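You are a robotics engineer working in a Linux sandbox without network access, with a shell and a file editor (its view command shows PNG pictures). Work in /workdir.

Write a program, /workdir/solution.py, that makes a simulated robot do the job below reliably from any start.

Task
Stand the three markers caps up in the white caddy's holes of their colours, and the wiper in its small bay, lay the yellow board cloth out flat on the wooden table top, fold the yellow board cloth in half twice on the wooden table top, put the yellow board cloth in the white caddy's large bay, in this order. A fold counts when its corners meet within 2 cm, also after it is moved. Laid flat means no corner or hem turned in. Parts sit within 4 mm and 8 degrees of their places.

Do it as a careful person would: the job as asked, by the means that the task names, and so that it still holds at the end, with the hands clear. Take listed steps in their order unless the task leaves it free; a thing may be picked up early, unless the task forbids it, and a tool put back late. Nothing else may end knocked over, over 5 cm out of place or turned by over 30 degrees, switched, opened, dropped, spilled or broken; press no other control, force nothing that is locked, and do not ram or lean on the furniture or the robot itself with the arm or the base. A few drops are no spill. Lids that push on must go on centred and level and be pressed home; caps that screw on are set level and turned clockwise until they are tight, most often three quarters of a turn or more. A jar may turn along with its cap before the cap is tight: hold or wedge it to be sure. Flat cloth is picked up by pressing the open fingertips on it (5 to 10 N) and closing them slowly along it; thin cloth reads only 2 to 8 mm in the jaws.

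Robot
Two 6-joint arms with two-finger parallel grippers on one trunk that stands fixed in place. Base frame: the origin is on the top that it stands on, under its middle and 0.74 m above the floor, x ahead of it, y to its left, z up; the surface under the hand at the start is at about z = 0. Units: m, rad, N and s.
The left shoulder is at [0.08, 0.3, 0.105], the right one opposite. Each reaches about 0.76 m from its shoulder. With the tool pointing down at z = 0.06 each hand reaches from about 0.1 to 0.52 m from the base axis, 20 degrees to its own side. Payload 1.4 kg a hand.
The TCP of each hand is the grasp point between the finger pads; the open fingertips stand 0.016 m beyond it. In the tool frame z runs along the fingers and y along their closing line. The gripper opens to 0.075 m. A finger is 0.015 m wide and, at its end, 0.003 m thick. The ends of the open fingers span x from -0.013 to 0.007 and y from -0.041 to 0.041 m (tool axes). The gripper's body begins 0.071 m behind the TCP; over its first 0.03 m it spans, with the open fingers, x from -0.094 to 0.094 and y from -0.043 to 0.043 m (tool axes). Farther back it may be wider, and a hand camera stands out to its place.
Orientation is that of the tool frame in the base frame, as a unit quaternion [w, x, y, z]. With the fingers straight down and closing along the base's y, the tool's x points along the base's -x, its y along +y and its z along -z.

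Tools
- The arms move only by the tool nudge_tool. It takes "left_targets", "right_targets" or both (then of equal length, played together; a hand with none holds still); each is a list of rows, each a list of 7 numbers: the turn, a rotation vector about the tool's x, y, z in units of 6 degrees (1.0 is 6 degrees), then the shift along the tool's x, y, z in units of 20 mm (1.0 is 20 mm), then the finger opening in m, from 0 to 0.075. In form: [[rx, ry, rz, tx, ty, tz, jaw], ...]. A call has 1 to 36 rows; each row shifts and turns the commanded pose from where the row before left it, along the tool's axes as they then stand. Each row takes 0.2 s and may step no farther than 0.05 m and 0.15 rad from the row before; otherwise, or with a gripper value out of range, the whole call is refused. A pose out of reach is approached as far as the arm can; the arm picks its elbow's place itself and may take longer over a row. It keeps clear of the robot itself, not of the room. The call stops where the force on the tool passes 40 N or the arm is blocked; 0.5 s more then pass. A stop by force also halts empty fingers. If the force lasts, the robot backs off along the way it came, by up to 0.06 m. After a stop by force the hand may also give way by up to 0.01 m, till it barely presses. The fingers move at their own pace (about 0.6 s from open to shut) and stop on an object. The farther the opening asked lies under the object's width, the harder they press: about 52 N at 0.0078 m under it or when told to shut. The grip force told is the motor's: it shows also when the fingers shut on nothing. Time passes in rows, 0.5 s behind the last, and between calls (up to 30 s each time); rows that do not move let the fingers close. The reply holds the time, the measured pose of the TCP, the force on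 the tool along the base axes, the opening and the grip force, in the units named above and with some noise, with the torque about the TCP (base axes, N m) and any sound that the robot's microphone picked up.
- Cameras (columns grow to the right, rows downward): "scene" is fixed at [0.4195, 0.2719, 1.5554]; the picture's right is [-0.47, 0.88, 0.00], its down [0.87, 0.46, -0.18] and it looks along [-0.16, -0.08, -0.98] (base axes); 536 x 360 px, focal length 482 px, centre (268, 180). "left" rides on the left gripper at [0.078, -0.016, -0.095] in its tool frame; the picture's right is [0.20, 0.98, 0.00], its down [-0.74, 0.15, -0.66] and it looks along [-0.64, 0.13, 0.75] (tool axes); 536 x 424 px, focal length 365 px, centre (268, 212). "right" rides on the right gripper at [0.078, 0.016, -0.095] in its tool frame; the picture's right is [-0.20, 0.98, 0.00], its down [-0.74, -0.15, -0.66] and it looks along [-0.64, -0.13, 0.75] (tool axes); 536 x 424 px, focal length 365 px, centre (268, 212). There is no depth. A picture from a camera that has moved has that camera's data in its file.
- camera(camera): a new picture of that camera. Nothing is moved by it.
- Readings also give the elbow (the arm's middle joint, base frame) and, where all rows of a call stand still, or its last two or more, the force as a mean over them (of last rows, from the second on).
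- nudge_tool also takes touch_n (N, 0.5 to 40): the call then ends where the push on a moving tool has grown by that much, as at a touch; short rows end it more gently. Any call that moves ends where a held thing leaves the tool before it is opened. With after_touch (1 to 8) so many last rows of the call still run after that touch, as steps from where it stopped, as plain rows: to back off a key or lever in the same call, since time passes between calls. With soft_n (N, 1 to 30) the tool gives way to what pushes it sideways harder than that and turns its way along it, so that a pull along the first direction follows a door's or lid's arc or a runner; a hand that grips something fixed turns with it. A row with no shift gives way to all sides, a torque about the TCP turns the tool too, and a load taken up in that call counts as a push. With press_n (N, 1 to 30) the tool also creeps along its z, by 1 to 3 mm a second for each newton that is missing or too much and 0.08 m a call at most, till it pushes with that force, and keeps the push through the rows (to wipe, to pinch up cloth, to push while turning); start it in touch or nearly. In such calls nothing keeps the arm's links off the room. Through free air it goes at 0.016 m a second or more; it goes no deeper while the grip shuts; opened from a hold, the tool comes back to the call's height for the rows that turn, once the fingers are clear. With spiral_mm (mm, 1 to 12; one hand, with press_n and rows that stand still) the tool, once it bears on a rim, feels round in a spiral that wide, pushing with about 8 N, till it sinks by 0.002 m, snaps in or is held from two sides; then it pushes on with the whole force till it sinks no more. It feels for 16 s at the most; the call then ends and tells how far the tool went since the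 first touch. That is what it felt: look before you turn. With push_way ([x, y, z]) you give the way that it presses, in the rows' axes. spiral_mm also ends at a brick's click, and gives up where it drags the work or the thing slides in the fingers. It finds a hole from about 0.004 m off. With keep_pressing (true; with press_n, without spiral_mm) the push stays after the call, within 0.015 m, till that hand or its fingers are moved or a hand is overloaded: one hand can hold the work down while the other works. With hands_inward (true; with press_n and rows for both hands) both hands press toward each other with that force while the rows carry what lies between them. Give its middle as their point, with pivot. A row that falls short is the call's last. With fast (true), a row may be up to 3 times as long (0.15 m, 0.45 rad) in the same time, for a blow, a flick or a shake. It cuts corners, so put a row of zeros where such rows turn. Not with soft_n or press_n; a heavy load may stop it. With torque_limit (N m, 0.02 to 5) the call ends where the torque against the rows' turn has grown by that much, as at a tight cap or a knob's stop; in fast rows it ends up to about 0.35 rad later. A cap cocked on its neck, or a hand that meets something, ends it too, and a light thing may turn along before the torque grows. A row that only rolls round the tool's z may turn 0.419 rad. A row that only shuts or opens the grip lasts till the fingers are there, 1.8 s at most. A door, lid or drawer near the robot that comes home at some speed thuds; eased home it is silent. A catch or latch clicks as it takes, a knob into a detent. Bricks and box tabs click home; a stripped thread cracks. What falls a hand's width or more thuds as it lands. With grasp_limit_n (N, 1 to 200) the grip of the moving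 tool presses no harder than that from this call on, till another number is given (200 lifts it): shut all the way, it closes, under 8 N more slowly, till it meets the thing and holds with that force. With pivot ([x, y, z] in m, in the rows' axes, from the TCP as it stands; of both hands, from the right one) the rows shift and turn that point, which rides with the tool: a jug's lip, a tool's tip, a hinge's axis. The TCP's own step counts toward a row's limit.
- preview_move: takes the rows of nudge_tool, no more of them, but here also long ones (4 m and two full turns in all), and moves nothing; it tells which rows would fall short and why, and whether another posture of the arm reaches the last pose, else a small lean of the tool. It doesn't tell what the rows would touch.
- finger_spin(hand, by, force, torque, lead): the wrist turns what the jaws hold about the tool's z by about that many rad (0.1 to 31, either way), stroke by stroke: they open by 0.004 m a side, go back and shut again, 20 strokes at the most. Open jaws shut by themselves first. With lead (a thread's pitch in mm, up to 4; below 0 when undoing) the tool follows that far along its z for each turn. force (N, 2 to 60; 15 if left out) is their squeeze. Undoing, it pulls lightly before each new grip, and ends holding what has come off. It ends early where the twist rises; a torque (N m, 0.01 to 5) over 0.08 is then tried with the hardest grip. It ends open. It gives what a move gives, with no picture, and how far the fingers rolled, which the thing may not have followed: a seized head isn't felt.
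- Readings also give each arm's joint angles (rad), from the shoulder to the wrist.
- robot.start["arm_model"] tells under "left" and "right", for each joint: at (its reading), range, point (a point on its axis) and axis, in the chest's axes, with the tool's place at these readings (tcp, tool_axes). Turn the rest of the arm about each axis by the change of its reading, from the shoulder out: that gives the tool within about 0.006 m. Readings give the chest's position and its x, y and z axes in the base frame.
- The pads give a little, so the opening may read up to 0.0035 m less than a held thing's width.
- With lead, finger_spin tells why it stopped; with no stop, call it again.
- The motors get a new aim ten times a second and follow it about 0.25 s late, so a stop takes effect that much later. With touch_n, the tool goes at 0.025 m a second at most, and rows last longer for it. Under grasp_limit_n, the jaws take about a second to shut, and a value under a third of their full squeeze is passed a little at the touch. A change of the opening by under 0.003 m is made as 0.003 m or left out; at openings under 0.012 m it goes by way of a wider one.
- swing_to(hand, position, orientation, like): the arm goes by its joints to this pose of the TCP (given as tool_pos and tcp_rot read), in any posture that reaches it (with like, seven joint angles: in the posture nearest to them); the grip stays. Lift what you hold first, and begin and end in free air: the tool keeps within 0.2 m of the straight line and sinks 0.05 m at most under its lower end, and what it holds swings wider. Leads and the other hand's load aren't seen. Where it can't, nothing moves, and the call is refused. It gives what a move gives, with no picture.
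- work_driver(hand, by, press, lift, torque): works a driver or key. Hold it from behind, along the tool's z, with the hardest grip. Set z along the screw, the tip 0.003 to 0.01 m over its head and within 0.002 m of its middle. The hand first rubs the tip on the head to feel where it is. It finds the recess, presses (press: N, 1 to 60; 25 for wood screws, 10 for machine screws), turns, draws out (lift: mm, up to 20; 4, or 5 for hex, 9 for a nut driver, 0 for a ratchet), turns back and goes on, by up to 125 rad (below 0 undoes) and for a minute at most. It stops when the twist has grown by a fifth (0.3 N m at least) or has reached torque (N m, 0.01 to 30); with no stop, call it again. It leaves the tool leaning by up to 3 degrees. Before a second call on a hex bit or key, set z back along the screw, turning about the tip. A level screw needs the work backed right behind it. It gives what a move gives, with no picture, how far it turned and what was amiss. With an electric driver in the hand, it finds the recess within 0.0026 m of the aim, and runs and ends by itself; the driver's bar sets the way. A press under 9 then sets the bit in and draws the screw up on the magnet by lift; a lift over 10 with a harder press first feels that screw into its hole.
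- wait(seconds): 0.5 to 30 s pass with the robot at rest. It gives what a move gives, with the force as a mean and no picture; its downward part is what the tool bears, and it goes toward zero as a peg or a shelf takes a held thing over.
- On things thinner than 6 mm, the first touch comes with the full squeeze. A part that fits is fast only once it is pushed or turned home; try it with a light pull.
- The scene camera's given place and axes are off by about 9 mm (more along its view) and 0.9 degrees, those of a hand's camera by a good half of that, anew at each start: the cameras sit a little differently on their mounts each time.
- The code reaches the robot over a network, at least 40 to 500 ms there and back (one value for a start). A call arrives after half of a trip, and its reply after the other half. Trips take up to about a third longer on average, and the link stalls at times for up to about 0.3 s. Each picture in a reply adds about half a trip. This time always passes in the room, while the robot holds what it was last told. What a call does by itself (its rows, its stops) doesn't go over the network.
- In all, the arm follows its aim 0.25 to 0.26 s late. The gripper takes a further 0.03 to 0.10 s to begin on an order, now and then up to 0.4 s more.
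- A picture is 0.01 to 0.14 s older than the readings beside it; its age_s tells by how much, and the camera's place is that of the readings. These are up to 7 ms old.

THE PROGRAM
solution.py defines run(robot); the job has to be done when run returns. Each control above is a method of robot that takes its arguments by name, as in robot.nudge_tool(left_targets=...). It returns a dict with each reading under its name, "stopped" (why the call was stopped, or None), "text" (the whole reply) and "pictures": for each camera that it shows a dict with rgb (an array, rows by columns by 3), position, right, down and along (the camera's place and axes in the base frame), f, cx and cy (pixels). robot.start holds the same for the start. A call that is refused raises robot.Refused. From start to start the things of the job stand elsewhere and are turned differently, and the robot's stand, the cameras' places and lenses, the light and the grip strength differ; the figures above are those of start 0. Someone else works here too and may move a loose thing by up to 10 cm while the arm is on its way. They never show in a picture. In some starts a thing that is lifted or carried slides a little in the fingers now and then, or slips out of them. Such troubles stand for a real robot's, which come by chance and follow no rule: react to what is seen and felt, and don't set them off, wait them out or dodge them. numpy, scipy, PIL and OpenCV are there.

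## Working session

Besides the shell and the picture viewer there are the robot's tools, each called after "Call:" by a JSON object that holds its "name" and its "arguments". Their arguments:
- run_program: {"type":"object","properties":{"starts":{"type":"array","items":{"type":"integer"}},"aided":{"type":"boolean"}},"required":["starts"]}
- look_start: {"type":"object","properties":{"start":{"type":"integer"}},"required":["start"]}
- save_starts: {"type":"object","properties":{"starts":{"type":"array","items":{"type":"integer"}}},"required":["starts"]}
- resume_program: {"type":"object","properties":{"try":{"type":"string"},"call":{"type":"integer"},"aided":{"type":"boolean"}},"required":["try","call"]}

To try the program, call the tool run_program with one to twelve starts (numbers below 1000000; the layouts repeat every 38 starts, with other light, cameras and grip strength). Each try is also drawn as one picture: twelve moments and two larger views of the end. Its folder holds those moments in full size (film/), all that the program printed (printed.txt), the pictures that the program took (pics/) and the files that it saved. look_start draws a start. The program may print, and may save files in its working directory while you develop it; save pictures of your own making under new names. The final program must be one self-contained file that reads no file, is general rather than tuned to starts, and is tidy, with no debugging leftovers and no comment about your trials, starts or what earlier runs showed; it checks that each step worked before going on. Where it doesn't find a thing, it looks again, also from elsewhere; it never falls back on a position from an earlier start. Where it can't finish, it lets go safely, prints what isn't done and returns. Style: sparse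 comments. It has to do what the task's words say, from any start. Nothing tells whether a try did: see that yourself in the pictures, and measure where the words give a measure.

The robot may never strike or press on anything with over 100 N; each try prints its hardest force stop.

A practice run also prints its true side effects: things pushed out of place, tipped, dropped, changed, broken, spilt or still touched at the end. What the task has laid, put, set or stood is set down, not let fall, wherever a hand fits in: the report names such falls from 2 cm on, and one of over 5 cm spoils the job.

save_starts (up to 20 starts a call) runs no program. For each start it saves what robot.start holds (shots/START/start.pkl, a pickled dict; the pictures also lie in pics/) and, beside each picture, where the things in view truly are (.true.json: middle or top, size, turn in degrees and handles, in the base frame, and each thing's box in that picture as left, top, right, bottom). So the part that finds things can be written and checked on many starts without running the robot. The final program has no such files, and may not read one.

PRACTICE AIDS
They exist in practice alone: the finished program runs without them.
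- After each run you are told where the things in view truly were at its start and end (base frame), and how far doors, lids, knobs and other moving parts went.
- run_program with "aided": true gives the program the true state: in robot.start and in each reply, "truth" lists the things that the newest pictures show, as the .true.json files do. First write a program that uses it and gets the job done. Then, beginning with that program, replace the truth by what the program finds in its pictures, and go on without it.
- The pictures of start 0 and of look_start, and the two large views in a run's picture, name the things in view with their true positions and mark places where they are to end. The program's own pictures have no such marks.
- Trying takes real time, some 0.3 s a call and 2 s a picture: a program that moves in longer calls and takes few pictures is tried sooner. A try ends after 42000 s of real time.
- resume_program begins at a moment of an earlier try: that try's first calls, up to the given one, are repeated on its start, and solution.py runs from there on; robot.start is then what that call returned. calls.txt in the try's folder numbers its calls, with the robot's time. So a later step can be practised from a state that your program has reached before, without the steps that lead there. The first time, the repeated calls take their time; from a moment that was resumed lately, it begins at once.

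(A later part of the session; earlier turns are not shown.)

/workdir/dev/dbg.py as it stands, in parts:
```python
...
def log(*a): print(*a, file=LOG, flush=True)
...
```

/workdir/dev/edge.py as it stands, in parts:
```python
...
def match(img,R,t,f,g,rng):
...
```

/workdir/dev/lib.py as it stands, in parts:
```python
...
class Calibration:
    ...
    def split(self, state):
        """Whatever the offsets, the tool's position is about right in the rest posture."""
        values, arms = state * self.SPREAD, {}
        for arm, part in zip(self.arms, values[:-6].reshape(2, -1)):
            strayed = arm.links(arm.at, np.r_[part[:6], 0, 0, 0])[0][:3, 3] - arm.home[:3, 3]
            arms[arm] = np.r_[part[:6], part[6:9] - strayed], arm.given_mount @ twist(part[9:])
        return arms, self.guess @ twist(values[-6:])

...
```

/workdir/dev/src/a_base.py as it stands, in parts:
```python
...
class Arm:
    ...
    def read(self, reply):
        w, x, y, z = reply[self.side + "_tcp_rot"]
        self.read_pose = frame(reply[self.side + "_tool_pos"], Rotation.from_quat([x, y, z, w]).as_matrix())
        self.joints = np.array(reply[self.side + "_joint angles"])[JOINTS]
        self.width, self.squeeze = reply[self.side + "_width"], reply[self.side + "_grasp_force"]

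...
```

```bash
cd /workdir && cat dev/src/a_base.py dev/src/b_motion.py
```

```text
"""Tidies markers, a wiper and a board cloth into a caddy with a two-armed robot."""
from contextlib import suppress
from copy import copy
from functools import partial
from itertools import cycle, product

import cv2
import numpy as np
from scipy import ndimage
from scipy.optimize import least_squares
from scipy.spatial.transform import Rotation

UP = np.array([0.0, 0.0, 1.0])
DOWN = np.diag([-1.0, 1.0, -1.0])
JOINTS = [0, 1, 3, 4, 5, 6]
ELBOW = np.eye(6)[2]
JAW_OPEN = 0.075
TIP = 0.016
rad = np.radians


class Failed(Exception):
    """A step could not be done."""


class Setback(Failed):
    """Something went amiss that another try may mend."""


def rot(vector):
    return cv2.Rodrigues(np.array(vector, float))[0]


def rotvec(matrix):
    return Rotation.from_matrix(matrix).as_rotvec()


def nearest_rotation(matrix):
    u, _, v = np.linalg.svd(matrix)
    return u @ v


def unit(vector):
    return np.asarray(vector, float) / (np.linalg.norm(vector) + 1e-12)


def distance(a, b):
    return float(np.linalg.norm(np.subtract(a, b)))


def wrap(angle, period=2 * np.pi):
    return (angle + period / 2) % period - period / 2


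def bearing(vector):
    return float(np.arctan2(vector[1], vector[0]))


def heading(angle):
    return np.array([np.cos(angle), np.sin(angle), 0.0])


def at_height(point, z):
    return np.array([point[0], point[1], z], float)


def crossing(lines):
    """The point nearest to these lines, each a point and a way, and how far they miss it."""
    planes, start = [np.eye(3) - np.outer(way, way) for _, way in lines], lines[-1][0]
    pull = sum(plane @ (point - start) for plane, (point, _) in zip(planes, lines))
    nearest = start + np.linalg.lstsq(sum(planes), pull, rcond=1e-6)[0]
    return nearest, max(np.linalg.norm(plane @ (nearest - point)) for plane, (point, _) in zip(planes, lines))


def frame(position, axes):
    pose = np.eye(4)
    pose[:3, :3], pose[:3, 3] = axes, position
    return pose


def flat_frame(x, y, yaw, z=0.0):
    return frame([x, y, z], rot(yaw * UP))


def twist(vector):
    return frame(vector[3:6], rot(vector[:3]))


def inverse(pose):
    return frame(-pose[:3, :3].T @ pose[:3, 3], pose[:3, :3].T)


def apply(pose, points):
    return np.asarray(points, float) @ pose[:3, :3].T + pose[:3, 3]


def shifted(pose, shift):
    return frame(pose[:3, 3] + shift, pose[:3, :3])


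def blend(a, b, share):
    turn = rotvec(a[:3, :3].T @ b[:3, :3])
    return frame(a[:3, 3] + share * (b[:3, 3] - a[:3, 3]), a[:3, :3] @ rot(share * turn))


def pointing(position, yaw, lean=0.0):
    """Tool pose with the fingers down, leaning forward along yaw; the jaws close across yaw."""
    return frame(position, rot(yaw * UP) @ rot([0, -lean, 0]) @ DOWN)


class Camera:
    def __init__(self, pose, picture):
        self.pose, self.f = pose, picture["f"]
        self.centre = np.array([picture["cx"], picture["cy"]]) - 0.5
        self.position = pose[:3, 3]

    def project(self, points):
        local = (np.asarray(points, float) - self.position) @ self.pose[:3, :3]
        return local[..., :2] / np.maximum(local[..., 2:], 1e-3) * self.f + self.centre

    def rays(self, pixels):
        flat = (np.asarray(pixels, float) - self.centre) / self.f
        return np.concatenate([flat, np.ones_like(flat[..., :1])], -1) @ self.pose[:3, :3].T

    def on_plane(self, pixels, z):
        rays = self.rays(pixels)
        return self.position + rays * (z - self.position[2]) / np.minimum(rays[..., 2:], -1e-3)


def given_pose(picture):
    axes = np.array([picture["right"], picture["down"], picture["along"]]).T
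    return frame(picture["position"], nearest_rotation(axes))


class Arm:
    """Kinematics of one arm. Its offsets (six of the joints, three of the base) and its camera mount get calibrated."""

    def __init__(self, side, start):
        model, chest = start["arm_model"][side], np.array(start["chest position"])
        self.side = side
        self.at = np.array(model["at"])[JOINTS]
        self.limits = np.array(model["range"])[JOINTS]
        self.points = np.array(model["point"])[JOINTS] + chest
        self.axes = np.array([unit(a) for a in np.array(model["axis"])[JOINTS]])
        self.home = frame(model["tcp"] + chest, nearest_rotation(np.array(model["tool_axes"]).T))
        self.base = at_height(self.points[0], 0.0)
        self.offsets = np.zeros(9)
        self.jaw = start[side + "_width"]
        self.load = np.zeros((0, 3))
        self.read(start)
        self.given_mount = inverse(self.read_pose) @ given_pose(start["pictures"][side])
        self.mount = self.given_mount

    def read(self, reply):
        w, x, y, z = reply[self.side + "_tcp_rot"]
        self.read_pose = frame(reply[self.side + "_tool_pos"], Rotation.from_quat([x, y, z, w]).as_matrix())
        self.joints = np.array(reply[self.side + "_joint angles"])[JOINTS]
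        self.width, self.squeeze = reply[self.side + "_width"], reply[self.side + "_grasp_force"]

    def links(self, joints, offsets):
        pose, points, axes = frame(offsets[6:], np.eye(3)), [], []
        for point, axis, angle in zip(self.points, self.axes, joints + offsets[:6] - self.at):
            points.append(apply(pose, point))
            axes.append(pose[:3, :3] @ axis)
            turn = rot(axis * angle)
            pose = pose @ frame(point - turn @ point, turn)
        return pose @ self.home, np.array(points), np.array(axes)

    def forward(self, joints):
        """The tool's pose as it is read at these joint readings."""
        return self.links(joints, np.zeros(9))[0]

    def true_pose(self, joints):
        return self.links(joints, self.offsets)[0]

    def skeleton(self, joints):
        """Points along the links, the hand and its camera."""
        pose, points, _ = self.links(joints, self.offsets)
        bends = np.r_[points, apply(pose, [[0, 0, -0.1], [0.1, 0, -0.11], [0, 0, -0.09], [0, 0, -0.02]])]
        return np.concatenate([np.linspace(a, b, int(distance(a, b) / 0.025) + 2) for a, b in zip(bends, bends[1:])])

    def correction(self, joints, offsets=None):
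        return self.links(joints, self.offsets if offsets is None else offsets)[0] @ inverse(self.forward(joints))

    @property
    def pose(self):
        return self.correction(self.joints) @ self.read_pose

    @property
    def position(self):
        return self.pose[:3, 3]

    def solve(self, goal, seed=None, margin=0.02):
        """Joint readings that put the true tool at the goal, or None."""
        if seed is None:
            toward = bearing(goal[:3, 3] - self.base) * self.axes[0, 2]
            seed = [toward, 0.5, 1.4, 1.2, 1.57, 0.0]
        lowest, highest = self.limits[:, 0] + margin + 3 * max(margin, 0) * ELBOW, self.limits[:, 1] - margin
        joints, sizes = seed + ELBOW * max(0.3 - seed[2], 0), [np.inf] * 4
        for _ in range(40):
            pose, points, axes = self.links(joints, self.offsets)
            error = np.r_[goal[:3, 3] - pose[:3, 3], 0.3 * rotvec(goal[:3, :3] @ pose[:3, :3].T)]
            sizes.append(np.linalg.norm(error))
            if sizes[-1] < 1e-4:
                return joints
            if sizes[-1] > 0.9 * sizes[-5]:
                break
            jacobian = np.c_[np.cross(axes, pose[:3, 3] - points), 0.3 * axes].T
            step = np.linalg.solve(jacobian.T @ jacobian + 2e-5 * np.eye(6), jacobian.T @ error)
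            step *= min(1.0, 0.5 / np.abs(step).max())
            joints = np.clip(joints + step, lowest, highest)
        return None

    def within_reach(self, goal, seed=None, margin=0.05):
        """The goal, leaning away from the arm's base (or back) by as little as it takes to reach it."""
        across = np.cross(unit(at_height(goal[:3, 3], 0.0) - self.base), UP)
        for lean in rad([0, 4, 8, 12, 16, 20, -8, 25, 30, -16, 36, 42, 50, 60, 70]):
            pose = frame(goal[:3, 3], rot(across * lean) @ goal[:3, :3])
            if self.solve(pose, seed, margin) is not None:
                return pose
        raise Setback(f"the {self.side} hand cannot reach {np.round(goal[:3, 3], 2)}")

    def trace(self, poses, joints):
        """Joint readings along straight lines through the poses."""
        route, count = [], 4 if len(poses) < 5 else 1
        for a, b in zip(poses, poses[1:]):
            for k in range(count):
                joints = self.solve(blend(a, b, (k + 1) / count), joints, margin=-0.03)
                if joints is None:
                    raise Setback(f"the {self.side} hand cannot reach {np.round(b[:3, 3], 2)}")
                route.append(joints)
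        return route


CLUTTER_TOP, ARM_GAP = 0.095, 0.125
PARK = {"left": rad(45), "right": rad(5)}
HAND_POINTS = np.array([(x, y * side, z) for side in (-1, 1) for x, y, z in (
    (0, 0.04, TIP), (-0.094, 0.043, -0.071), (0.1, 0.043, -0.071), (0.11, 0.03, -0.11), (-0.04, 0.04, -0.18))])


def as_rows(poses, jaws):
    steps = [inverse(a) @ b for a, b in zip(poses, poses[1:])]
    return [np.r_[rotvec(step[:3, :3]) / rad(6), step[:3, 3] / 0.02, min(jaw, JAW_OPEN)].tolist() for step, jaw in zip(steps, jaws)]


class Body:
    """Moves the arms through true poses and keeps their readings."""

    def __init__(self, robot):
        self.robot = robot
        self.left, self.right = Arm("left", robot.start), Arm("right", robot.start)
        self.reply = robot.start
        self.posts = []

    def call(self, tool, **arguments):
        reply = getattr(self.robot, tool)(**arguments)
        if "clock" in reply:
            self.reply = reply
            self.left.read(reply)
            self.right.read(reply)
        return reply

    def play(self, paths, openings=None, **options):
        """Runs paths of read poses, one row a pose. Returns why it stopped early, or None."""
        rows = {}
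        for arm, path in paths.items():
            jaws = [arm.jaw] * len(path) if openings is None else arm.jaw * np.array(openings)
            rows[arm.side + "_targets"], arm.jaw = as_rows([arm.read_pose] + path, jaws), jaws[-1]
        for first in range(0, len(next(iter(rows.values()))), 36):
            stopped = self.call("nudge_tool", **{k: v[first:first + 36] for k, v in rows.items()}, **options)["stopped"]
            if stopped:
                return stopped
        return None

    def follow(self, routes, speed, spin=0.66, **options):
        """Runs equally long lists of joint readings together, in rows that start and end softly."""
        curves = {arm: [arm.read_pose] + [arm.forward(joints) for joints in route] for arm, route in routes.items()}
        cost = np.max([[max(distance(a[:3, 3], b[:3, 3]) / speed, np.linalg.norm(rotvec(a[:3, :3].T @ b[:3, :3])) / spin, 1e-6)
                        for a, b in zip(curve, curve[1:])] for curve in curves.values()], 0)
        times = np.r_[0, np.cumsum(cost)]
        count = int(np.ceil(times[-1] / 0.2))
        weights = np.ones(count + 1 if count > 1 else 1)
        weights[[0, -1]] = 0.5
        marks = np.interp(np.cumsum(weights) / weights.sum() * times[-1], times, np.arange(len(times)))
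        indices = np.minimum(marks.astype(int), len(cost) - 1)
        stopped = self.play({arm: [blend(curve[i], curve[i + 1], m - i) for i, m in zip(indices, marks)]
                             for arm, curve in curves.items()}, **options)
        if not stopped and max(distance(arm.read_pose[:3, 3], curve[-1][:3, 3]) for arm, curve in curves.items()) > 0.035:
            return "the arm fell short"
        return stopped

    def glide(self, routes, speed=0.15, **options):
        """Straight lines through the true poses of each arm's route."""
        return self.follow({arm: arm.trace([arm.pose] + route, arm.joints) for arm, route in routes.items()}, speed, **options)

    def go(self, arm, *route, speed=0.15, **options):
        return self.glide({arm: list(route)}, speed, **options)

    def allows(self, arm, route):
        """Whether the hand can follow the route, with room to spare toward its base."""
        route = [shifted(pose, 0.008 * unit(arm.base - at_height(pose[:3, 3], 0))) for pose in route]
        try:
            poses = [arm.forward(joints) for joints in arm.trace([arm.pose] + route, arm.joints)]
        except Setback:
            return False
        rows = as_rows([arm.read_pose] + poses, [arm.jaw] * len(poses))
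        return "short" not in self.robot.preview_move(**{arm.side + "_targets": rows})["text"]

    def miss(self, arm, goal):
        """How far, seen from above, the load or else the TCP is from where the goal would have it."""
        points = arm.load if len(arm.load) else np.zeros((1, 3))
        return np.linalg.norm((apply(arm.pose, points) - apply(goal, points))[:, :2], axis=1).max()

    def settle(self, arm, goal, tolerance=0.001, tries=4):
        """Friction holds each joint back, but by the same amount whenever it comes from the same side."""
        route = arm.trace([arm.pose, goal, shifted(goal, -0.01 * UP)], arm.joints)
        joints, side = route[3], np.sign(route[-1] - route[3])
        if np.abs(joints - arm.joints).max() > 0.06:
            self.follow({arm: route[:3] + [joints - 0.02 * side]}, 0.1)
        for _ in range(tries):
            self.play({arm: [arm.forward(joints - back * side) for back in (0.018, 0.018, 0.011, 0.005, 0)]})
            if self.miss(arm, goal) < tolerance and abs(arm.position[2] - goal[2, 3]) < 0.003:
                break

    def grip(self, jaws, rows=1, **options):
        for arm, jaw in jaws.items():
            arm.jaw = jaw
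        return self.play({arm: [arm.read_pose] * rows for arm in jaws}, **options)

    def gap(self, left, right):
        """The distance between the arms at these joint readings."""
        return np.linalg.norm(self.left.skeleton(left)[:, None] - self.right.skeleton(right), axis=2).min()

    def headroom(self, arm, joints):
        """How far the hand and its load are above whatever may stand on the table."""
        points = apply(arm.true_pose(joints), np.r_[HAND_POINTS, arm.load])
        tops = np.full(len(points), CLUTTER_TOP)
        for post in self.posts:
            tops = np.maximum(tops, post[2] + np.minimum(0.015, 0.15 - 1.4 * np.linalg.norm(points[:, :2] - post[:2], axis=1)))
        return float((points[:, 2] - tops).min())

    def over_posts(self, pose):
        """The pose, raised if the fingers would come near a standing marker."""
        return shifted(pose, 0.055 * UP * any(distance(pose[:2, 3], post[:2]) < 0.085 for post in self.posts))

    def rise(self, arm, joints):
        """Joint readings on the way straight up from these ones until the hand is clear."""
        route, start = [joints], arm.true_pose(joints)
        for height in np.arange(0.015, 0.2, 0.015):
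            if self.headroom(arm, route[-1]) > 0:
                break
            pose = arm.within_reach(shifted(start, UP * height), route[-1], margin=0.0)
            route.append(arm.solve(pose, route[-1], margin=0.0))
        return route

    def passage(self, arm, start, goal):
        """Joint readings that lead up from the start, over everything and down to the goal."""
        up, down = self.rise(arm, start), self.rise(arm, goal)[::-1]
        shares = np.linspace(0, 1, 21)[1:-1, None]
        for hump in np.arange(0, 0.8, 0.05):
            over = up[-1] + shares * (down[0] - up[-1]) - hump * np.sin(np.pi * shares) * np.eye(6)[1]
            if min(self.headroom(arm, joints) for joints in over) > -0.005:
                break
        return up[1:] + list(over) + down

    def rehearse(self, legs):
        """The routes for these goals in turn, and how near they bring the arms to each other."""
        now, plan, gaps = {arm: arm.joints for arm in (self.left, self.right)}, [], []
        for leg in legs:
            routes = {arm: self.passage(arm, now[arm], goal) for arm, goal in leg.items()}
            longest = max(map(len, routes.values()))
            plan.append({arm: route + route[-1:] * (longest - len(route)) for arm, route in routes.items()})
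            for k in range(longest):
                now.update({arm: route[k] for arm, route in plan[-1].items()})
                gaps.append(self.gap(*now.values()))
        return min(gaps), plan

    def parking(self, arm):
        return arm.solve(pointing(arm.base + 0.2 * heading(PARK[arm.side]) + 0.14 * UP, PARK[arm.side], 0.2))

    def travel(self, goals, speed=0.22):
        """Takes each arm to a pose or to joint readings, from free air to free air. An empty hand gives way."""
        goals = {arm: goal if np.ndim(goal) == 1 else arm.solve(goal) for arm, goal in goals.items()}
        if any(goal is None for goal in goals.values()):
            raise Setback("a place is out of reach")
        singly = [{arm: goal} for arm, goal in goals.items()]
        orders = [[goals]] + [singly, singly[::-1]] * (len(goals) > 1)
        orders += [[{arm: self.parking(arm)}] + sorted(singly, key=lambda leg: arm in leg)
                   for arm in (self.right, self.left) if arm.jaw > 0 and list(goals) != [arm]]
        for _ in range(3):
            plans = []
            for legs in orders:
                plans.append(self.rehearse(legs))
                if plans[-1][0] > min(ARM_GAP, self.gap(self.left.joints, self.right.joints) - 0.005):
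                    break
            stopped = None
            for routes in max(plans, key=lambda plan: plan[0])[1]:
                stopped = stopped or self.follow(routes, speed)
            if not stopped:
                return
        raise Setback(f"an arm was stopped on its way: {stopped}")

    def park(self, *arms):
        for arm in arms:
            arm.jaw = JAW_OPEN
        self.travel({arm: self.parking(arm) for arm in arms})
```

```bash
cd /workdir && cat > dev/t65.py <<'E'
import re,glob,sys,numpy as np
for d in sorted(sum([glob.glob(f'runs/{r}_start*') for r in sys.argv[1].split(',')],[])):
    if len(sys.argv)>2 and d.split('start')[1] not in sys.argv[2].split(','): continue
    L=open(d+'/log.txt').read().splitlines(); stage=None; out=[]; last={}
    def tip(side):
        return last.get(side)
    for i,l in enumerate(L):
        for m in re.finditer(r'([lr])\d+ \[\s*(\S+)\s+(\S+)\s+(\S+?)\s*\] w(\S+)',l): last[m[1]]=(np.array(list(map(float,m.groups()[1:4]))),float(m[5]))
        if l.startswith('=='):
            stage=l.split()[1]
            if stage=='unfurl': out.append('\n'+d[-2:]+' '+l.split()[3]+':')
        m=re.match(r'\s*TRUTH (\w+) (.*)',l)
        if m and eval(m[2]) and stage in('unfurl','lay') and out:
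            C=np.array(eval(m[2])[0]); tag=m[1]
            dist=lambda s:np.linalg.norm(C-last[s][0],axis=1).astype(int)
            if tag=='closed': dl=dist('l'); out.append('L(c%d %s w%.1f)'%(dl.argmin(),sorted(dl)[:2],last['l'][1]))
            if tag=='hang': out.append('hang%s'%(np.sort(C[:,2])[:3].tolist()))
            if tag=='caught': dr=dist('r'); out.append('R(c%d %d w%.1f)'%(dr.argmin(),dr.min(),last['r'][1]))
            if tag=='measured' : out.append('=> %.2f'%eval(m[2])[1]); stage=None
        if '!!' in l and stage in('unfurl','lay') and out: out.append(l.strip()[:40])
    print(' '.join(out).replace('np.int64','').replace('(','(').replace('), (',',').replace('[(','[').replace(')]',']'),end='')
print()
E
python3 dev/t65.py 061 | cut -c1-230
```

```text
Traceback (most recent call last):
  File "/workdir/dev/t65.py", line 13, in <module>
    if m and eval(m[2]) and stage in('unfurl','lay') and out:
             ~~~~^^^^^^
  File "<string>", line 1, in <module>
NameError: name 'fold_once' is not defined
```

```bash
cd /workdir && sed -i "s/TRUTH (\\\\w+) (.\*)/TRUTH (\\\\w+) (\\\\[.*)/" dev/t65.py && python3 dev/t65.py 061 | cut -c1-230
```

```text
70 155: L(c3 [48,129] w2.3) hang[283, 336, 446] R(c1 18 w1.6) L(c0 [57,66] w0.0) L(c0 [33,56] w1.8) => 0.75 => 0.95 => 0.99 
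70 447: L(c2 [71,77] w3.5) hang[581, 648, 651] hang[581, 648, 651] hang[581, 648, 651] !! catch the hanging corner was not caug
71 153: L(c3 [17,120] w2.0) hang[249, 328, 403] R(c1 3 w1.5) L(c2 [44,47] w1.8) => 0.80 => 0.98 
71 365: L(c0 [124,127] w2.2) hang[311, 311, 513] hang[311, 311, 513] !! catch the hanging corner was not caug 
71 430: L(c1 [60,88] w2.2) hang[290, 352, 458] R(c3 10 w2.0) L(c2 [48,111] w1.8) => 0.70 !! put_away time
72 129: L(c3 [17,126] w2.0) hang[249, 327, 407] R(c1 13 w1.6) L(c2 [44,55] w1.8) => 0.70 => 0.86 
72 238: L(c1 [124,153] w2.2) hang[348, 397, 451] R(c3 9 w1.8) !! hover an arm was stopped on its way:  
72 282: L(c1 [47,64] w1.8) hang[286, 343, 404] R(c3 15 w1.8) L(c2 [43,46] w1.8) => 0.81 => 0.98
73 243: L(c3 [42,126] w2.4) hang[288, 344, 424] R(c1 20 w1.7) L(c0 [33,134] w1.4) !! carry the cloth slipped out 
73 293: L(c2 [106,162] w2.2) hang[357, 367, 509] hang[352, 365, 503] R(c0 6 w1.7) L(c2 [32,58] w0.0) L(c2 [14,40] w2.6) => 0.39 
73 367: L(c3 [57,100] w2.4) hang[325, 339, 483] R(c1 2 w1.9) L(c0 [33,124] w1.4) => 0.54 
73 418: L(c2 [77,77] w1.9) hang[312, 340, 492] hang[309, 337, 486] R(c1 7 w1.7) L(c0 [31,69] w1.9) !! put_away time
74 224: L(c3 [43,131] w1.9) hang[285, 338, 440] R(c1 9 w1.3) L(c0 [37,52] w1.5) => 0.73 => 0.86 => 0.98 => 0.97 
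74 535: L(c1 [122,123] w2.2) hang[333, 334, 538] R(c2 21 w2.3) !! hover an arm was stopped on its way: 
75 192: L(c3 [26,122] w2.2) hang[263, 328, 413] R(c1 23 w1.6) L(c2 [41,68] w1.6) => 0.68 => 0.89 => 0.98 
75 430: L(c0 [121,121] w3.2) hang[447, 549, 568] hang[448, 549, 569] hang[448, 549, 569] !! catch the hanging corner was not caug
76 154: L(c3 [35,126] w2.4) hang[299, 346, 435] hang[299, 347, 435] R(c1 14 w1.5) L(c0 [44,130] w1.8) => 0.78 => 0.96 
76 378: L(c2 [109,115] w3.3) hang[431, 592, 600] hang[432, 592, 600] !! catch the hanging corner was not caug 
76 442: L(c0 [74,96] w1.8) hang[289, 344, 452] R(c2 4 w1.8) L(c3 [36,73] w2.1) => 0.88 !! put_away time
77 298: L(c3 [19,124] w2.1) hang[263, 343, 409] R(c1 12 w1.6) L(c0 [45,135] w1.6) => 0.78 => 0.97 => 0.93 => 0.99
78 140: L(c3 [39,126] w2.4) hang[288, 342, 419] R(c1 13 w1.5) L(c0 [42,119] w1.8) => 0.50 
78 187: L(c3 [131,137] w2.0) hang[342, 366, 498] R(c1 7 w1.8) L(c0 [35,124] w1.8) => 0.55 
78 237: L(c3 [78,89] w1.8) hang[278, 332, 457] R(c1 15 w1.8) L(c0 [33,117] w1.8) => 0.61 
78 288: L(c2 [69,90] w1.8) hang[285, 357, 406] R(c1 21 w1.8) L(c0 [39,86] w1.8) => 0.73 
78 338: L(c2 [82,159] w2.2) hang[320, 378, 439] hang[317, 377, 439] R(c0 6 w1.5) L(c3 [27,64] w1.8) !! put_away time
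79 184: L(c3 [41,139] w2.4) hang[280, 335, 426] R(c1 31 w1.4) L(c2 [41,158] w1.8) => 0.81 => 0.97 
79 375: L(c0 [119,122] w2.4) hang[317, 345, 515] R(c2 20 w1.8) L(c3 [33,173] w1.8) => 0.60 
79 423: L(c0 [72,79] w1.8) hang[316, 348, 493] R(c2 10 w1.4) L(c3 [28,118] w1.8) => 0.63 
79 473: L(c1 [25,189] w2.1) hang[241, 350, 385] hang[240, 351, 385] R(c3 20 w1.8) L(c0 [30,62] w1.8) !! put_away time
80 133: L(c3 [32,126] w1.8) hang[267, 333, 421] R(c1 5 w1.5) L(c2 [43,80] w1.8) => 0.79 => 0.97 
80 338: L(c0 [120,122] w3.0) hang[462, 511, 519] R(c1 118 w1.0) !! carry the cloth slipped out 
80 375: L(c2 [17,41] w1.8) hang[229, 338, 371] R(c0 13 w1.3) L(c3 [6,56] w1.3) => 0.96 => 0.99 
80 578: L(c3 [117,141] w2.0) hang[312, 321, 496] R(c1 7 w1.0) L(c3 [46,57] w0.0) L(c0 [30,35] w1.8) !! put_away time
81 132: L(c3 [38,131] w2.4) hang[291, 344, 433] R(c1 9 w1.6) L(c0 [44,70] w1.6) => 0.68 => 0.86 => 0.97 
81 386: L(c2 [73,87] w3.4) hang[392, 601, 607] R(c1 24 w1.6) !! hover an arm was stopped on its way:  
81 431: L(c0 [45,55] w3.7) !! catch the hanging corner was not caug
```

```bash
cd /workdir && cat > dev/t66.py <<'E'
import re,glob,sys,numpy as np
for d in sorted(sum([glob.glob(f'runs/{r}_start*') for r in sys.argv[1].split(',')],[])):
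    if len(sys.argv)>2 and d.split('start')[1] not in sys.argv[2].split(','): continue
    L=open(d+'/log.txt').read().splitlines(); stage=None; last={}; kind=None; high=None
    for i,l in enumerate(L):
        for m in re.finditer(r'([lr])\d+ \[\s*(\S+)\s+(\S+)\s+(\S+?)\s*\] w(\S+)',l): last[m[1]]=(np.array(list(map(float,m.groups()[1:4]))),float(m[5]))
        if l.startswith('=='):
            stage=l.split()[1]
            if stage in('unfurl','spread'): kind=stage
        m=re.match(r'\s*TRUTH (\w+) (\[.*)',l)
        if m and eval(m[2]) and stage=='lay':
            C=np.array(eval(m[2])[0]); tag=m[1]; f=lambda v:'%4d%4d%4d'%tuple(v)
            if tag=='high':
                a,b=[np.linalg.norm(C-last[s][0],axis=1).argmin() for s in 'lr']; o=[a,b,(2*b-a)%4,(2*a-b)%4] if abs(a-b)%2 else [0,1,2,3]
                high='%s %s span %d dL %d dR %d low: %s |%s'%(d[-2:],kind[:3],np.linalg.norm(last['l'][0]-last['r'][0]),np.linalg.norm(C[a]-last['l'][0]),np.linalg.norm(C[b]-last['r'][0]),f(C[o[2]]),f(C[o[3]]))
            if tag=='measured' and high: print(high,'=> %.2f'%eval(m[2])[1],'NL',f(C[o[0]]),'NR',f(C[o[1]]),'FR',f(C[o[2]]),'FL',f(C[o[3]])); stage=None; high=None
E
python3 dev/t66.py 061 | sort -k2,2 -s | cut -c1-200
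```

```text
70 spr span 173 dL 43 dR 50 low:  583  34  98 | 550 203  71 => 0.95 NL  171 249   1 NR  173 -16  12 FR  455 -35   1 FL  465 260   5
70 spr span 212 dL 39 dR 44 low:  475 -13  80 | 521 270  61 => 0.99 NL  189 262  18 NR  220 -19   1 FR  510  15  -7 FL  474 306   1
71 spr span 211 dL 27 dR 29 low:  530   2  81 | 494 268 101 => 0.98 NL  189 264  14 NR  182 -15   1 FR  476 -28   1 FL  481 265   1
72 spr span 185 dL 23 dR 16 low:  491  97  78 | 474 263  89 => 0.86 NL  196 250  23 NR  205  36   2 FR  498  50   1 FL  474 287   1
72 spr span 212 dL 21 dR 21 low:  520   8  90 | 499 234  69 => 0.98 NL  203 261   4 NR  182 -13   1 FR  471 -47   1 FL  499 248   1
74 spr span 164 dL 11 dR 24 low:  625  53  92 | 593 221  83 => 0.86 NL  228 261  19 NR  203  20  28 FR  462 -27   1 FL  467 269   5
74 spr span 218 dL 22 dR 35 low:  602   8  72 | 575 284  77 => 0.98 NL  183 269  13 NR  217 -11   1 FR  506  21   2 FL  469 312   4
74 spr span 204 dL 25 dR 17 low:  563  -4  54 | 563 260  74 => 0.97 NL  180 260   1 NR  172 -10   1 FR  466 -37   1 FL  474 257   1
75 spr span 187 dL 63 dR 42 low:  584  30 104 | 520 217  77 => 0.89 NL  181 280   6 NR  257   9  18 FR  455 -27   2 FL  467 270   1
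75 spr span 217 dL 27 dR 22 low:  556  -3  83 | 510 243  63 => 0.98 NL  205 262   2 NR  185 -17   1 FR  477 -42   1 FL  497 254   1
76 spr span 214 dL 24 dR 35 low:  480  -6  95 | 514 264  84 => 0.96 NL  198 275  25 NR  195  -3   1 FR  481   4   1 FL  468 299   1
77 spr span 197 dL 50 dR 40 low:  535   2  81 | 510 221  41 => 0.97 NL  233 230   1 NR  220 -12   1 FR  513  -2  -2 FL  505 290   1
77 spr span 210 dL 14 dR 41 low:  522 -28  73 | 551 241  58 => 0.93 NL  184 254   1 NR  209 -23  15 FR  436 -69   1 FL  470 209  26
77 spr span 210 dL 42 dR 30 low:  546 -44  78 | 546 202  42 => 0.99 NL  196 258   5 NR  175 -31   9 FR  464 -57   1 FL  483 221  26
79 spr span 219 dL 23 dR 29 low:  528   2  74 | 532 254  75 => 0.97 NL  206 261  22 NR  206 -19   1 FR  500 -14   1 FL  487 281   3
80 spr span 211 dL 27 dR 35 low:  559  13  69 | 547 272  82 => 0.97 NL  200 263  23 NR  212 -16   4 FR  505   2   0 FL  479 296   1
80 spr span 214 dL 37 dR 22 low:  564 -33  70 | 592 257  68 => 0.99 NL  212 269   1 NR  180  -6  20 FR  456 -63   1 FL  499 228   5
81 spr span 185 dL 48 dR 57 low:  531  15  80 | 591 243  88 => 0.86 NL  243 250   6 NR  222 -26   4 FR  426 -75   1 FL  475 215   7
81 spr span 217 dL 27 dR 32 low:  496  -4  67 | 524 282  82 => 0.97 NL  187 259  15 NR  211 -19   1 FR  505   7   1 FL  468 301   1
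70 unf span 239 dL 30 dR 14 low:  466 134 119 | 546 267  71 => 0.75 NL  212 283  15 NR  198  19  10 FR  427  82   1 FL  452 273   7
71 unf span 240 dL 44 dR 3 low:  596  21 157 | 483 228  83 => 0.80 NL  240 283   4 NR  218   9   3 FR  362 -61   1 FL  468 217   1
71 unf span 234 dL 49 dR 16 low:  581   5 187 | 530 203  71 => 0.70 NL  198 278  17 NR  201  27   3 FR  312 -55   8 FL  451 206   1
72 unf span 244 dL 43 dR 9 low:  577 -37 155 | 520 232  89 => 0.70 NL  220 280   4 NR  233  14  14 FR  398  67   3 FL  446 250   1
72 unf span 246 dL 43 dR 11 low:  441  91 123 | 508 276  83 => 0.81 NL  230 288   9 NR  195  30  31 FR  432 -17   1 FL  457 276   2
73 unf span 242 dL 20 dR 1 low:  542 251 365 | 570 277 364 => 0.39 NL  192  23  17 NR  186  41  15 FR  203 264  20 FL  241 281  20
73 unf span 195 dL 29 dR 4 low:  525 231 152 | 567 226  93 => 0.54 NL  228 234   9 NR  134  63   1 FR  380 214   1 FL  439 236  17
74 unf span 246 dL 32 dR 5 low:  459  83 112 | 553 265  79 => 0.73 NL  223 282   7 NR  199  20  11 FR  433  45   1 FL  457 287   5
75 unf span 244 dL 44 dR 20 low:  440  42 127 | 502 278  90 => 0.68 NL  214 292   1 NR  214  18  16 FR  417  94   1 FL  436 282   1
76 unf span 246 dL 42 dR 12 low:  518 -23 101 | 509 246  59 => 0.78 NL  225 275   2 NR  232  27   5 FR  416 -26   1 FL  464 266   5
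76 unf span 239 dL 33 dR 7 low:  563  -9 124 | 578 271  71 => 0.88 NL  178 299  19 NR  185  23  13 FR  413  -2   3 FL  461 291   1
77 unf span 238 dL 58 dR 31 low:  569 -24 144 | 527 192  60 => 0.78 NL  217 280   9 NR  218  10  10 FR  397 -37   1 FL  440 232  26
78 unf span 199 dL 42 dR 9 low:  566 248 196 | 520 215  73 => 0.50 NL  183 262   1 NR  214  50   7 FR  337 258   1 FL  462 216   6
78 unf span 217 dL 40 dR 9 low:  529 232 181 | 540 231  67 => 0.55 NL  200 270   1 NR  223  59   7 FR  369 216   1 FL  461 235   3
78 unf span 198 dL 36 dR 22 low:  537 186 160 | 545 191  66 => 0.61 NL  185 267   1 NR  107  86   6 FR  383 180   1 FL  467 192   3
78 unf span 245 dL 38 dR 18 low:  473 100 116 | 569 255  56 => 0.73 NL  199 281  21 NR  218  18  32 FR  432 114   1 FL  472 262   3
79 unf span 242 dL 46 dR 24 low:  573   2 114 | 562 271  84 => 0.81 NL  167 280  18 NR  235  20   3 FR  413 -16   1 FL  448 278   1
79 unf span 214 dL 42 dR 13 low:  464 168 167 | 550 239  79 => 0.60 NL  170 274   1 NR  237  71  13 FR  374 210   1 FL  460 240   1
79 unf span 208 dL 36 dR 5 low:  503  78 137 | 517 225  60 => 0.63 NL  177 268   1 NR  176  58  42 FR  410  56   1 FL  469 265   1
80 unf span 241 dL 41 dR 5 low:  592  -1 152 | 477 242  93 => 0.79 NL  220 289  14 NR  215  11   3 FR  366 -49   1 FL  454 236   1
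80 unf span 244 dL 2 dR 12 low:  583  29  93 | 532 262  70 => 0.96 NL  183 270  13 NR  198   9   3 FR  473  -4   1 FL  459 289   8
81 unf span 244 dL 49 dR 9 low:  476 105 131 | 585 231  72 => 0.68 NL  233 273   4 NR  190  11   1 FR  400 129   1 FL  467 234   9
```

```bash
cd /workdir && cat > dev/t67.py <<'E'
import re,glob,sys,numpy as np
for d in sorted(sum([glob.glob(f'runs/{r}_start*') for r in sys.argv[1].split(',')],[])):
    L=open(d+'/log.txt').read().splitlines(); stage=None
    for i,l in enumerate(L):
        if l.startswith('=='):
            stage=l.split()[1]
            if stage=='smooth': print('\n'+d[-2:],end=' ')
        m=re.match(r'\s*TRUTH (\w+) (\[.*)',l)
        if m and eval(m[2]) and stage=='smooth':
            C=np.array(eval(m[2])[0],float); o=np.argsort(C[:,0]); order=sorted(o[:2],key=lambda k:-C[k,1])+sorted(o[2:],key=lambda k:C[k,1]); NL,NR,FR,FL=C[order]
            u=(FL-FR)*[1,1,0]; u/=np.linalg.norm(u); v=np.array([-u[1],u[0],0]); s=294
            e=lambda N,F,sg:'%3d%4d%3d'%(s-(N-F)@v,-sg*(N-F)@u,N[2])
            print('| %s L%s R%s'%(m[1][:3],e(NL,FL,1),e(NR,FR,-1)),end=' ')
            if m[1]=='measured': stage=None; print('%.2f'%eval(m[2])[1],end=' ')
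        if l.strip().startswith('quad') and stage is None and L[i-1].strip().startswith('share') and any('== smooth' in x for x in L[max(i-45,0):i]) and not any('== spread' in x or '== fold' in x for x in L[max(i-25,0):i]): print('\n       ',re.sub(r'\[\[.*\]\] ','',l.strip()),end='')
print()
E
python3 dev/t67.py 061 | cut -c1-230
```

```text
70 | bef L  0  20  1 R 11   9 12 | pat L  0  10  1 R  9  10 10 | pat L  0   9  1 R 11   8 15 | str L  0   2  5 R 13   0 20 | mea L  0   2  5 R 13   0 20 0.97 
        quad 0.98 [283, 285, 292, 293] dents [7, 7, 4, 3] blunts [5, 13, 3, 3] [0 2 0 1]
70 | bef L  5   8 18 R  2   1  1 | pat L  4   6 17 R  2   2  1 | pat L  0   3 12 R  2   1  1 | str L  0  -1 10 R  0  -1  1 | mea L  0  -1 10 R  0  -1  1 1.00 
        quad 0.99 [292, 279, 291, 296] dents [4, 2, 14, 3] blunts [5, 1, 4, 4] [0 0 2 2]
71 | bef L  2   5 14 R  0   7  1 | pat L  1   3 15 R -1   4  1 | pat L -1   3 11 R -1   4  1 | str L  0   0 11 R -1  -1  1 | mea L  0   0 11 R -1  -1  1 1.00 
        quad 0.98 [292, 293, 292, 292] dents [4, 5, 4, 5] blunts [6, 2, 8, 8] [0 0 0 0]
72 | bef L -1  15  4 R  3   6  1 | pat L -1  14  1 R  2   3  1 | pat L -3  13  1 R  2   3  1 | mea L -3  13  1 R  2   3  1 0.98 
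        quad 0.97 [282, 286, 288, 295] dents [7, 5, 7, 6] blunts [5, 2, 9, 3] [1 0 1 3]
74 | bef L  4   6 13 R  3   4  1 | str L  1   0  7 R  1  -3  1 | pat L  1   0  6 R  0  -2  1 | pat L  0   0  7 R  1  -1  1 | mea L  0   0  7 R  1  -1  1 0.99 
        quad 0.98 [288, 291, 284, 292] dents [4, 5, 6, 3] blunts [4, 3, 7, 2] [1 0 0 0]
74 | bef L  0   4  1 R  0  18  1 | str L  0  -4  1 R -1   5  1 | pat L  0  -4  1 R -1   5  1 | pat L  0  -4  1 R -1   5  1 | mea L  0  -4  1 R -1   5  1 0.99 
        quad 0.99 [294, 291, 293, 287] dents [4, 5, 7, 4] blunts [2, 3, 3, 5] [0 0 0 1]
75 | bef L  2  11  2 R  0   5  1 | str L  1   1  2 R  0  -1  1 | pat L  0   2  2 R  0  -1  1 | pat L  0   1  2 R  0  -1  1 | mea L  0   1  2 R  0  -1  1 0.99 
        quad 0.99 [297, 290, 292, 292] dents [4, 3, 7, 2] blunts [2, 4, 2, 4] [0 1 1 0]
76 | bef L 23  12 25 R  7   5  1 | pat L 23  12 25 R  6   5  1 | pat L 11   5 21 R  5   5  1 | mea L 11   5 21 R  5   5  1 0.97 
        quad 0.95 [279, 287, 290, 284] dents [3, 4, 7, 5] blunts [8, 3, 3, 7] [2 0 0 1]
77 | bef L 20  52  1 R  0  -1  1 | str L 17  49  1 R  0  -4  1 | pat L 17  49  1 R  0  -4  1 | pat L 18  49  1 R -1  -4  1 | mea L 18  49  1 R -1  -4  1 0.99 
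        quad 0.98 [260, 288, 293, 301] dents [3, 3, 4, 24] blunts [6, 4, 9, 7] [6 0 1 8]
77 | bef L  4  -9  1 R 63  18 15 | str L  9 -26  2 R  1  13  5 | pat L  9 -26  3 R  1  13  5 | pat L  8 -26  3 R  0  13  5 | mea L  8 -26  3 R  0  13  5 0.99 
        quad 0.97 [293, 291, 276, 297] dents [4, 11, 3, 17] blunts [2, 4, 4, 7] [4 1 0 3]
77 | bef L  5 -17  5 R  3   6  9 | str L  5 -21  4 R  1   4  3 | pat L  4 -21  5 R  1   5  3 | pat L  4 -21  5 R  1   6  3 | mea L  4 -21  5 R  1   6  3 1.00 
        quad 1.00 [296, 287, 284, 300] dents [3, 12, 6, 14] blunts [2, 3, 0, 2] [2 0 2 0]
79 | bef L 12   7 22 R  0   7  1 | pat L 12   7 23 R  0   6  1 | pat L  4   3 16 R  0   5  1 | str L  4   0 16 R -3   1  1 | mea L  4   0 16 R -3   1  1 1.00 
        quad 1.00 [294, 285, 293, 289] dents [3, 3, 10, 5] blunts [7, 1, 5, 5] [0 0 1 1]
80 | bef L 13   8 23 R  0   7  4 | pat L 15   9 27 R  0   7  3 | pat L  7   3 22 R -1   8  3 | str L 10   2 25 R -2   2  4 | mea L 10   2 25 R -2   2  4 0.99 
        quad 0.97 [286, 288, 293, 284] dents [5, 2, 5, 8] blunts [9, 2, 4, 5] [2 0 0 1]
80 | bef L  4   1  1 R 12  16 20 | pat L  3   0  1 R 12  16 20 | pat L  2   0  1 R 12  17 20 | str L  4  -4  1 R 14  13 20 | mea L  4  -4  1 R 14  13 20 1.00 
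        quad 0.97 [292, 267, 286, 286] dents [17, 5, 7, 4] blunts [3, 11, 11, 7] [4 3 0 1]
81 | bef L  9   6 15 R  0  10  1 | pat L 10   3 17 R -1  11  1 | pat L  5   0 11 R -1  11  1 | str L  3  -5  7 R -4   5  1 | mea L  3  -5  7 R -4   5  1 1.00 
        quad 1.00 [300, 291, 295, 291] dents [3, 3, 3, 3] blunts [3, 3, 2, 2] [1 0 0 1]
```

```bash
cd /workdir && for s in 72 74 81; do echo "-- $s"; grep -B9 'hover an arm was stopped' runs/061_start$s/log.txt | cut -c1-210; done; echo; grep -B7 'cloth has moved' runs/061_start72/log.txt | cut -c1-250; echo; grep -B7 'cover 0.15' runs/061_start79/log.txt | cut -c1-200
```

```text
-- 72
264 t460.8 l7 [392.9 164.9 131.5] w75.0 g0 f-2 roll0.3   
265 camera left
266 t462.6 l3 [314.2 179.2 123.6] w75.0 g0 f2 roll0.1   
267 camera left
  TRUTH tip [[[275, 235, 2], [231, 257, 41], [333, 218, 26], [214, 78, 28]], 0.19, 0.064]
  tip (array([337, 220]), 'in', -166, np.True_)
268 t464.7 l13 [307.2 181.2 122.8] w29.3 g0 f0 roll0.5   left hand out of reach, approached as far as the arm can: row 4 (row 4: the arm would meet the other arm; short by 0.002 m and 0.087 rad)
269 t465.8 l10 [307.2 181.2 122.8] w29.3 g0 f1 roll0.5   left hand out of reach, approached as far as the arm can: row 1 (row 1: the arm would meet the other arm; short by 0.002 m and 0.07 rad)
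270 t466.8 l10 [307.2 181.2 122.7] w29.3 g0 f0 roll0.5   left hand out of reach, approached as far as the arm can: row 1 (row 1: the arm would meet the other arm; short by 0.001 m and 0.07 rad)
  !! hover an arm was stopped on its way: the arm fell short
-- 74
563 t747.1 l3 [308.  190.8 124.5] w75.0 g0 f1 roll0.1   
564 camera left
565 t748.5 l4 [291.2 134.2 124.6] w75.0 g0 f0 roll-0.0   left hand out of reach, approached as far as the arm can: row 3 (row 3: the arm would meet the other arm; short by 0.015 m and 0.052 rad)
566 camera left
  TRUTH tip [[[199, 292, 1], [208, 76, 57], [210, 78, 56], [213, 292, 4]], 0.26, 0.067]
  tip (array([297,  79]), 'in', 106, np.False_)
567 t750.1 l5 [290.5 133.3 124.5] w29.4 g0 f-0 roll-0.0   left hand out of reach, approached as far as the arm can: row 1 (row 1: the arm would meet the other arm; short by 0.005 m and 0.052 rad)
568 t751.0 l5 [290.5 133.3 124.5] w29.4 g0 f-0 roll-0.0   left hand out of reach, approached as far as the arm can: row 1 (row 1: the arm would meet the other arm; short by 0.007 m and 0.052 rad)
569 t751.8 l5 [290.5 133.2 124.5] w29.4 g0 f-0 roll-0.0   left hand out of reach, approached as far as the arm can: row 1 (row 1: the arm would meet the other arm; short by 0.006 m and 0.052 rad)
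  !! hover an arm was stopped on its way: the arm fell short
-- 81
412 t562.8 l7 [390.9 166.9 128.5] w74.8 g0 f-3 roll0.3   
413 camera left
414 t564.1 l3 [315.9 181.9 122.8] w74.8 g0 f1 roll0.3   
415 camera left
  TRUTH tip [[[223, 297, 25], [214, 117, 57], [205, 285, 24], [216, 294, 25]], 0.24, 0.057]
  tip (array([313, 196]), 'in', 162, np.False_)
416 t565.5 l14 [309.2 179.1 123.6] w29.0 g0 f1 roll0.3   left hand out of reach, approached as far as the arm can: row 3 (row 3: the arm would meet the other arm; short by 0.005 m and 0.122 rad)
417 t566.4 l13 [309.  179.1 123.6] w29.0 g0 f0 roll0.3   left hand out of reach, approached as far as the arm can: row 1 (row 1: the arm would meet the other arm; short by 0.003 m and 0.052 rad)
418 t567.2 l13 [309.  179.2 123.6] w29.0 g0 f0 roll0.3   left hand out of reach, approached as far as the arm can: row 1 (row 1: the arm would meet the other arm; short by 0.002 m and 0.052 rad)
  !! hover an arm was stopped on its way: the arm fell short

  quad 0.86 [[195, 247], [209, 5], [501, 21], [472, 282]] [242, 293, 262, 280] dents [8, 6, 4, 9] blunts [21, 5, 9, 2] [3 0 3 0]
== spread call 212 13:49:09
213 t382.4 l13 [474.1 245.1  45.3] w29.3 g0 f1 roll-2.8 r13 [493.2  37.3  40.1] w29.1 g0 f1 roll3.1   
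214 camera left
  sight [477, 237, 0] [3, 0, 0]
215 camera right
  sight [496, 66, 0] False
  !! hover the cloth has moved
--
  quad 0.86 [[194, 246], [209, 5], [501, 20], [472, 282]] [242, 292, 264, 281] dents [6, 5, 5, 9] blunts [22, 6, 8, 1] [3 0 3 0]
== spread call 225 13:49:55
226 t400.3 l13 [471.4 245.2  47.2] w29.1 g0 f2 roll-2.8 r13 [493.4  39.3  41.4] w28.6 g0 f1 roll2.6   
227 camera left
  sight [477, 237, 0] [3, 0, 0]
228 camera right
  sight [496, 64, 0] False
  !! hover the cloth has moved

  TRUTH swing [[[487, 10, 4], [491, 8, 1], [473, 302, 2], [438, 260, 28]], 0.49, 0.05]
354 t511.1 l6 [420.1  84.9  46.2] w1.8 g58 f-1 roll0.2   
355 camera left
  SWING fold_again [('l', 355, [417, 85, 30], [418, 86, 30])]
  TRUTH swing [[[487, 10, 3], [491, 8, 1], [497, 258, 4], [442, 126, 9]], 0.39, 0.045]
356 camera scene
  TRUTH halfway [[[487, 10, 3], [491, 8, 1], [497, 258, 4], [442, 126, 10]], 0.39, 0.044]
  cover 0.15
```

```bash
cd /workdir && for s in 71; do sed -n '/== unfurl call 365/,/== set_down/p' runs/061_start$s/log.txt | grep -v camera | cut -c1-150 | tail -42; done
```

```text
384 t535.3 r6 [294.6  21.7 326.6] w75.0 g0 f-1 roll-0.3   
  hanging [405, 84, 304] ([404, 86, 305], 45)
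386 t537.4 r6 [349.6 -30.4 330.1] w75.0 g0 f2 roll0.7   
  hanging [404, 78, 304] ([414, 72, 304], 45)
388 t539.7 r7 [422.1 -47.1 331.1] w75.0 g0 f-4 roll-3.9   
  hanging [405, 77, 304] ([394, 76, 304], 80)
390 t542.0 r7 [349.6 -39.1 328.3] w75.0 g0 f0 roll0.4   
  hanging [401, 74, 304] ([409, 70, 304], 47)
392 t544.3 r6 [290.1  13.8 327.7] w75.0 g0 f-3 roll-0.5   
  hanging [400, 76, 304] ([397, 82, 304], 45)
394 t546.4 r6 [346.  -35.6 327.4] w75.0 g0 f-0 roll0.3   
  hanging [400, 75, 304] ([410, 69, 304], 47)
396 t548.7 r7 [415.4 -49.6 332.4] w75.0 g0 f1 roll-4.1   
  hanging [400, 75, 304] ([394, 74, 304], 80)
  TRUTH hang [[[386, 111, 311], [428, 99, 311], [296, 101, 534], [307, 123, 513]], 0.11, 0.62]
  close_on [400, 75, 304] 45
398 t552.4 r14 [330.1   7.  289.5] w75.0 g0 f-0 roll-0.1   
399 t554.6 r8 [396.4  70.8 310.5] w75.0 g0 f-0 roll0.4   
400 t556.9 r4 [397.3  72.1 308.8] w0.0 g41 f-0 roll0.3   
401 t558.1 r1 [397.6  71.8 308.7] w75.0 g0 f0 roll0.3   
402 t559.7 r5 [327.7   7.4 291. ] w75.0 g0 f0 roll-0.1   
  closed_on 42 lean 115 75
403 t562.0 r8 [343.7 -38.  326.3] w75.0 g0 f-5 roll0.3   
  hanging [400, 75, 304] ([409, 70, 305], 48)
405 t564.2 r6 [301.8   5.3 331.4] w75.0 g0 f2 roll-0.0   
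  hanging [409, 70, 305] ([402, 84, 306], 45)
407 t566.2 r6 [370.4 -11.4 334.1] w75.0 g0 f-2 roll0.1   
  hanging [427, 99, 309] ([430, 97, 308], 46)
409 t568.6 r7 [453.1 -21.1 336.3] w75.0 g0 f-4 roll-7.5   
  hanging [433, 102, 309] ([395, 97, 307], 80)
  TRUTH hang [[[386, 113, 311], [429, 100, 311], [296, 102, 534], [307, 123, 513]], 0.11, 0.62]
  close_on [406, 77, 305] 45
411 t571.2 r8 [384.4 -23.1 291.3] w75.0 g0 f-0 roll0.1   
412 t573.4 r8 [404.5  75.9 309.5] w75.0 g0 f-1 roll-0.0   
413 t575.6 r4 [405.2  76.7 309.3] w0.0 g41 f-0 roll-0.1   
414 t576.9 r1 [405.5  76.7 309.1] w75.0 g0 f0 roll-0.1   
415 t578.5 r5 [387.  -18.4 293.5] w75.0 g0 f1 roll0.4   
  closed_on 77 lean 110 75
416 t580.5 r7 [351.5 -39.1 325.7] w75.0 g0 f-2 roll0.2   
  hanging [406, 77, 305] ([412, 74, 304], 48)
  !! catch the hanging corner was not caught
== set_down call 417 14:10:17
```

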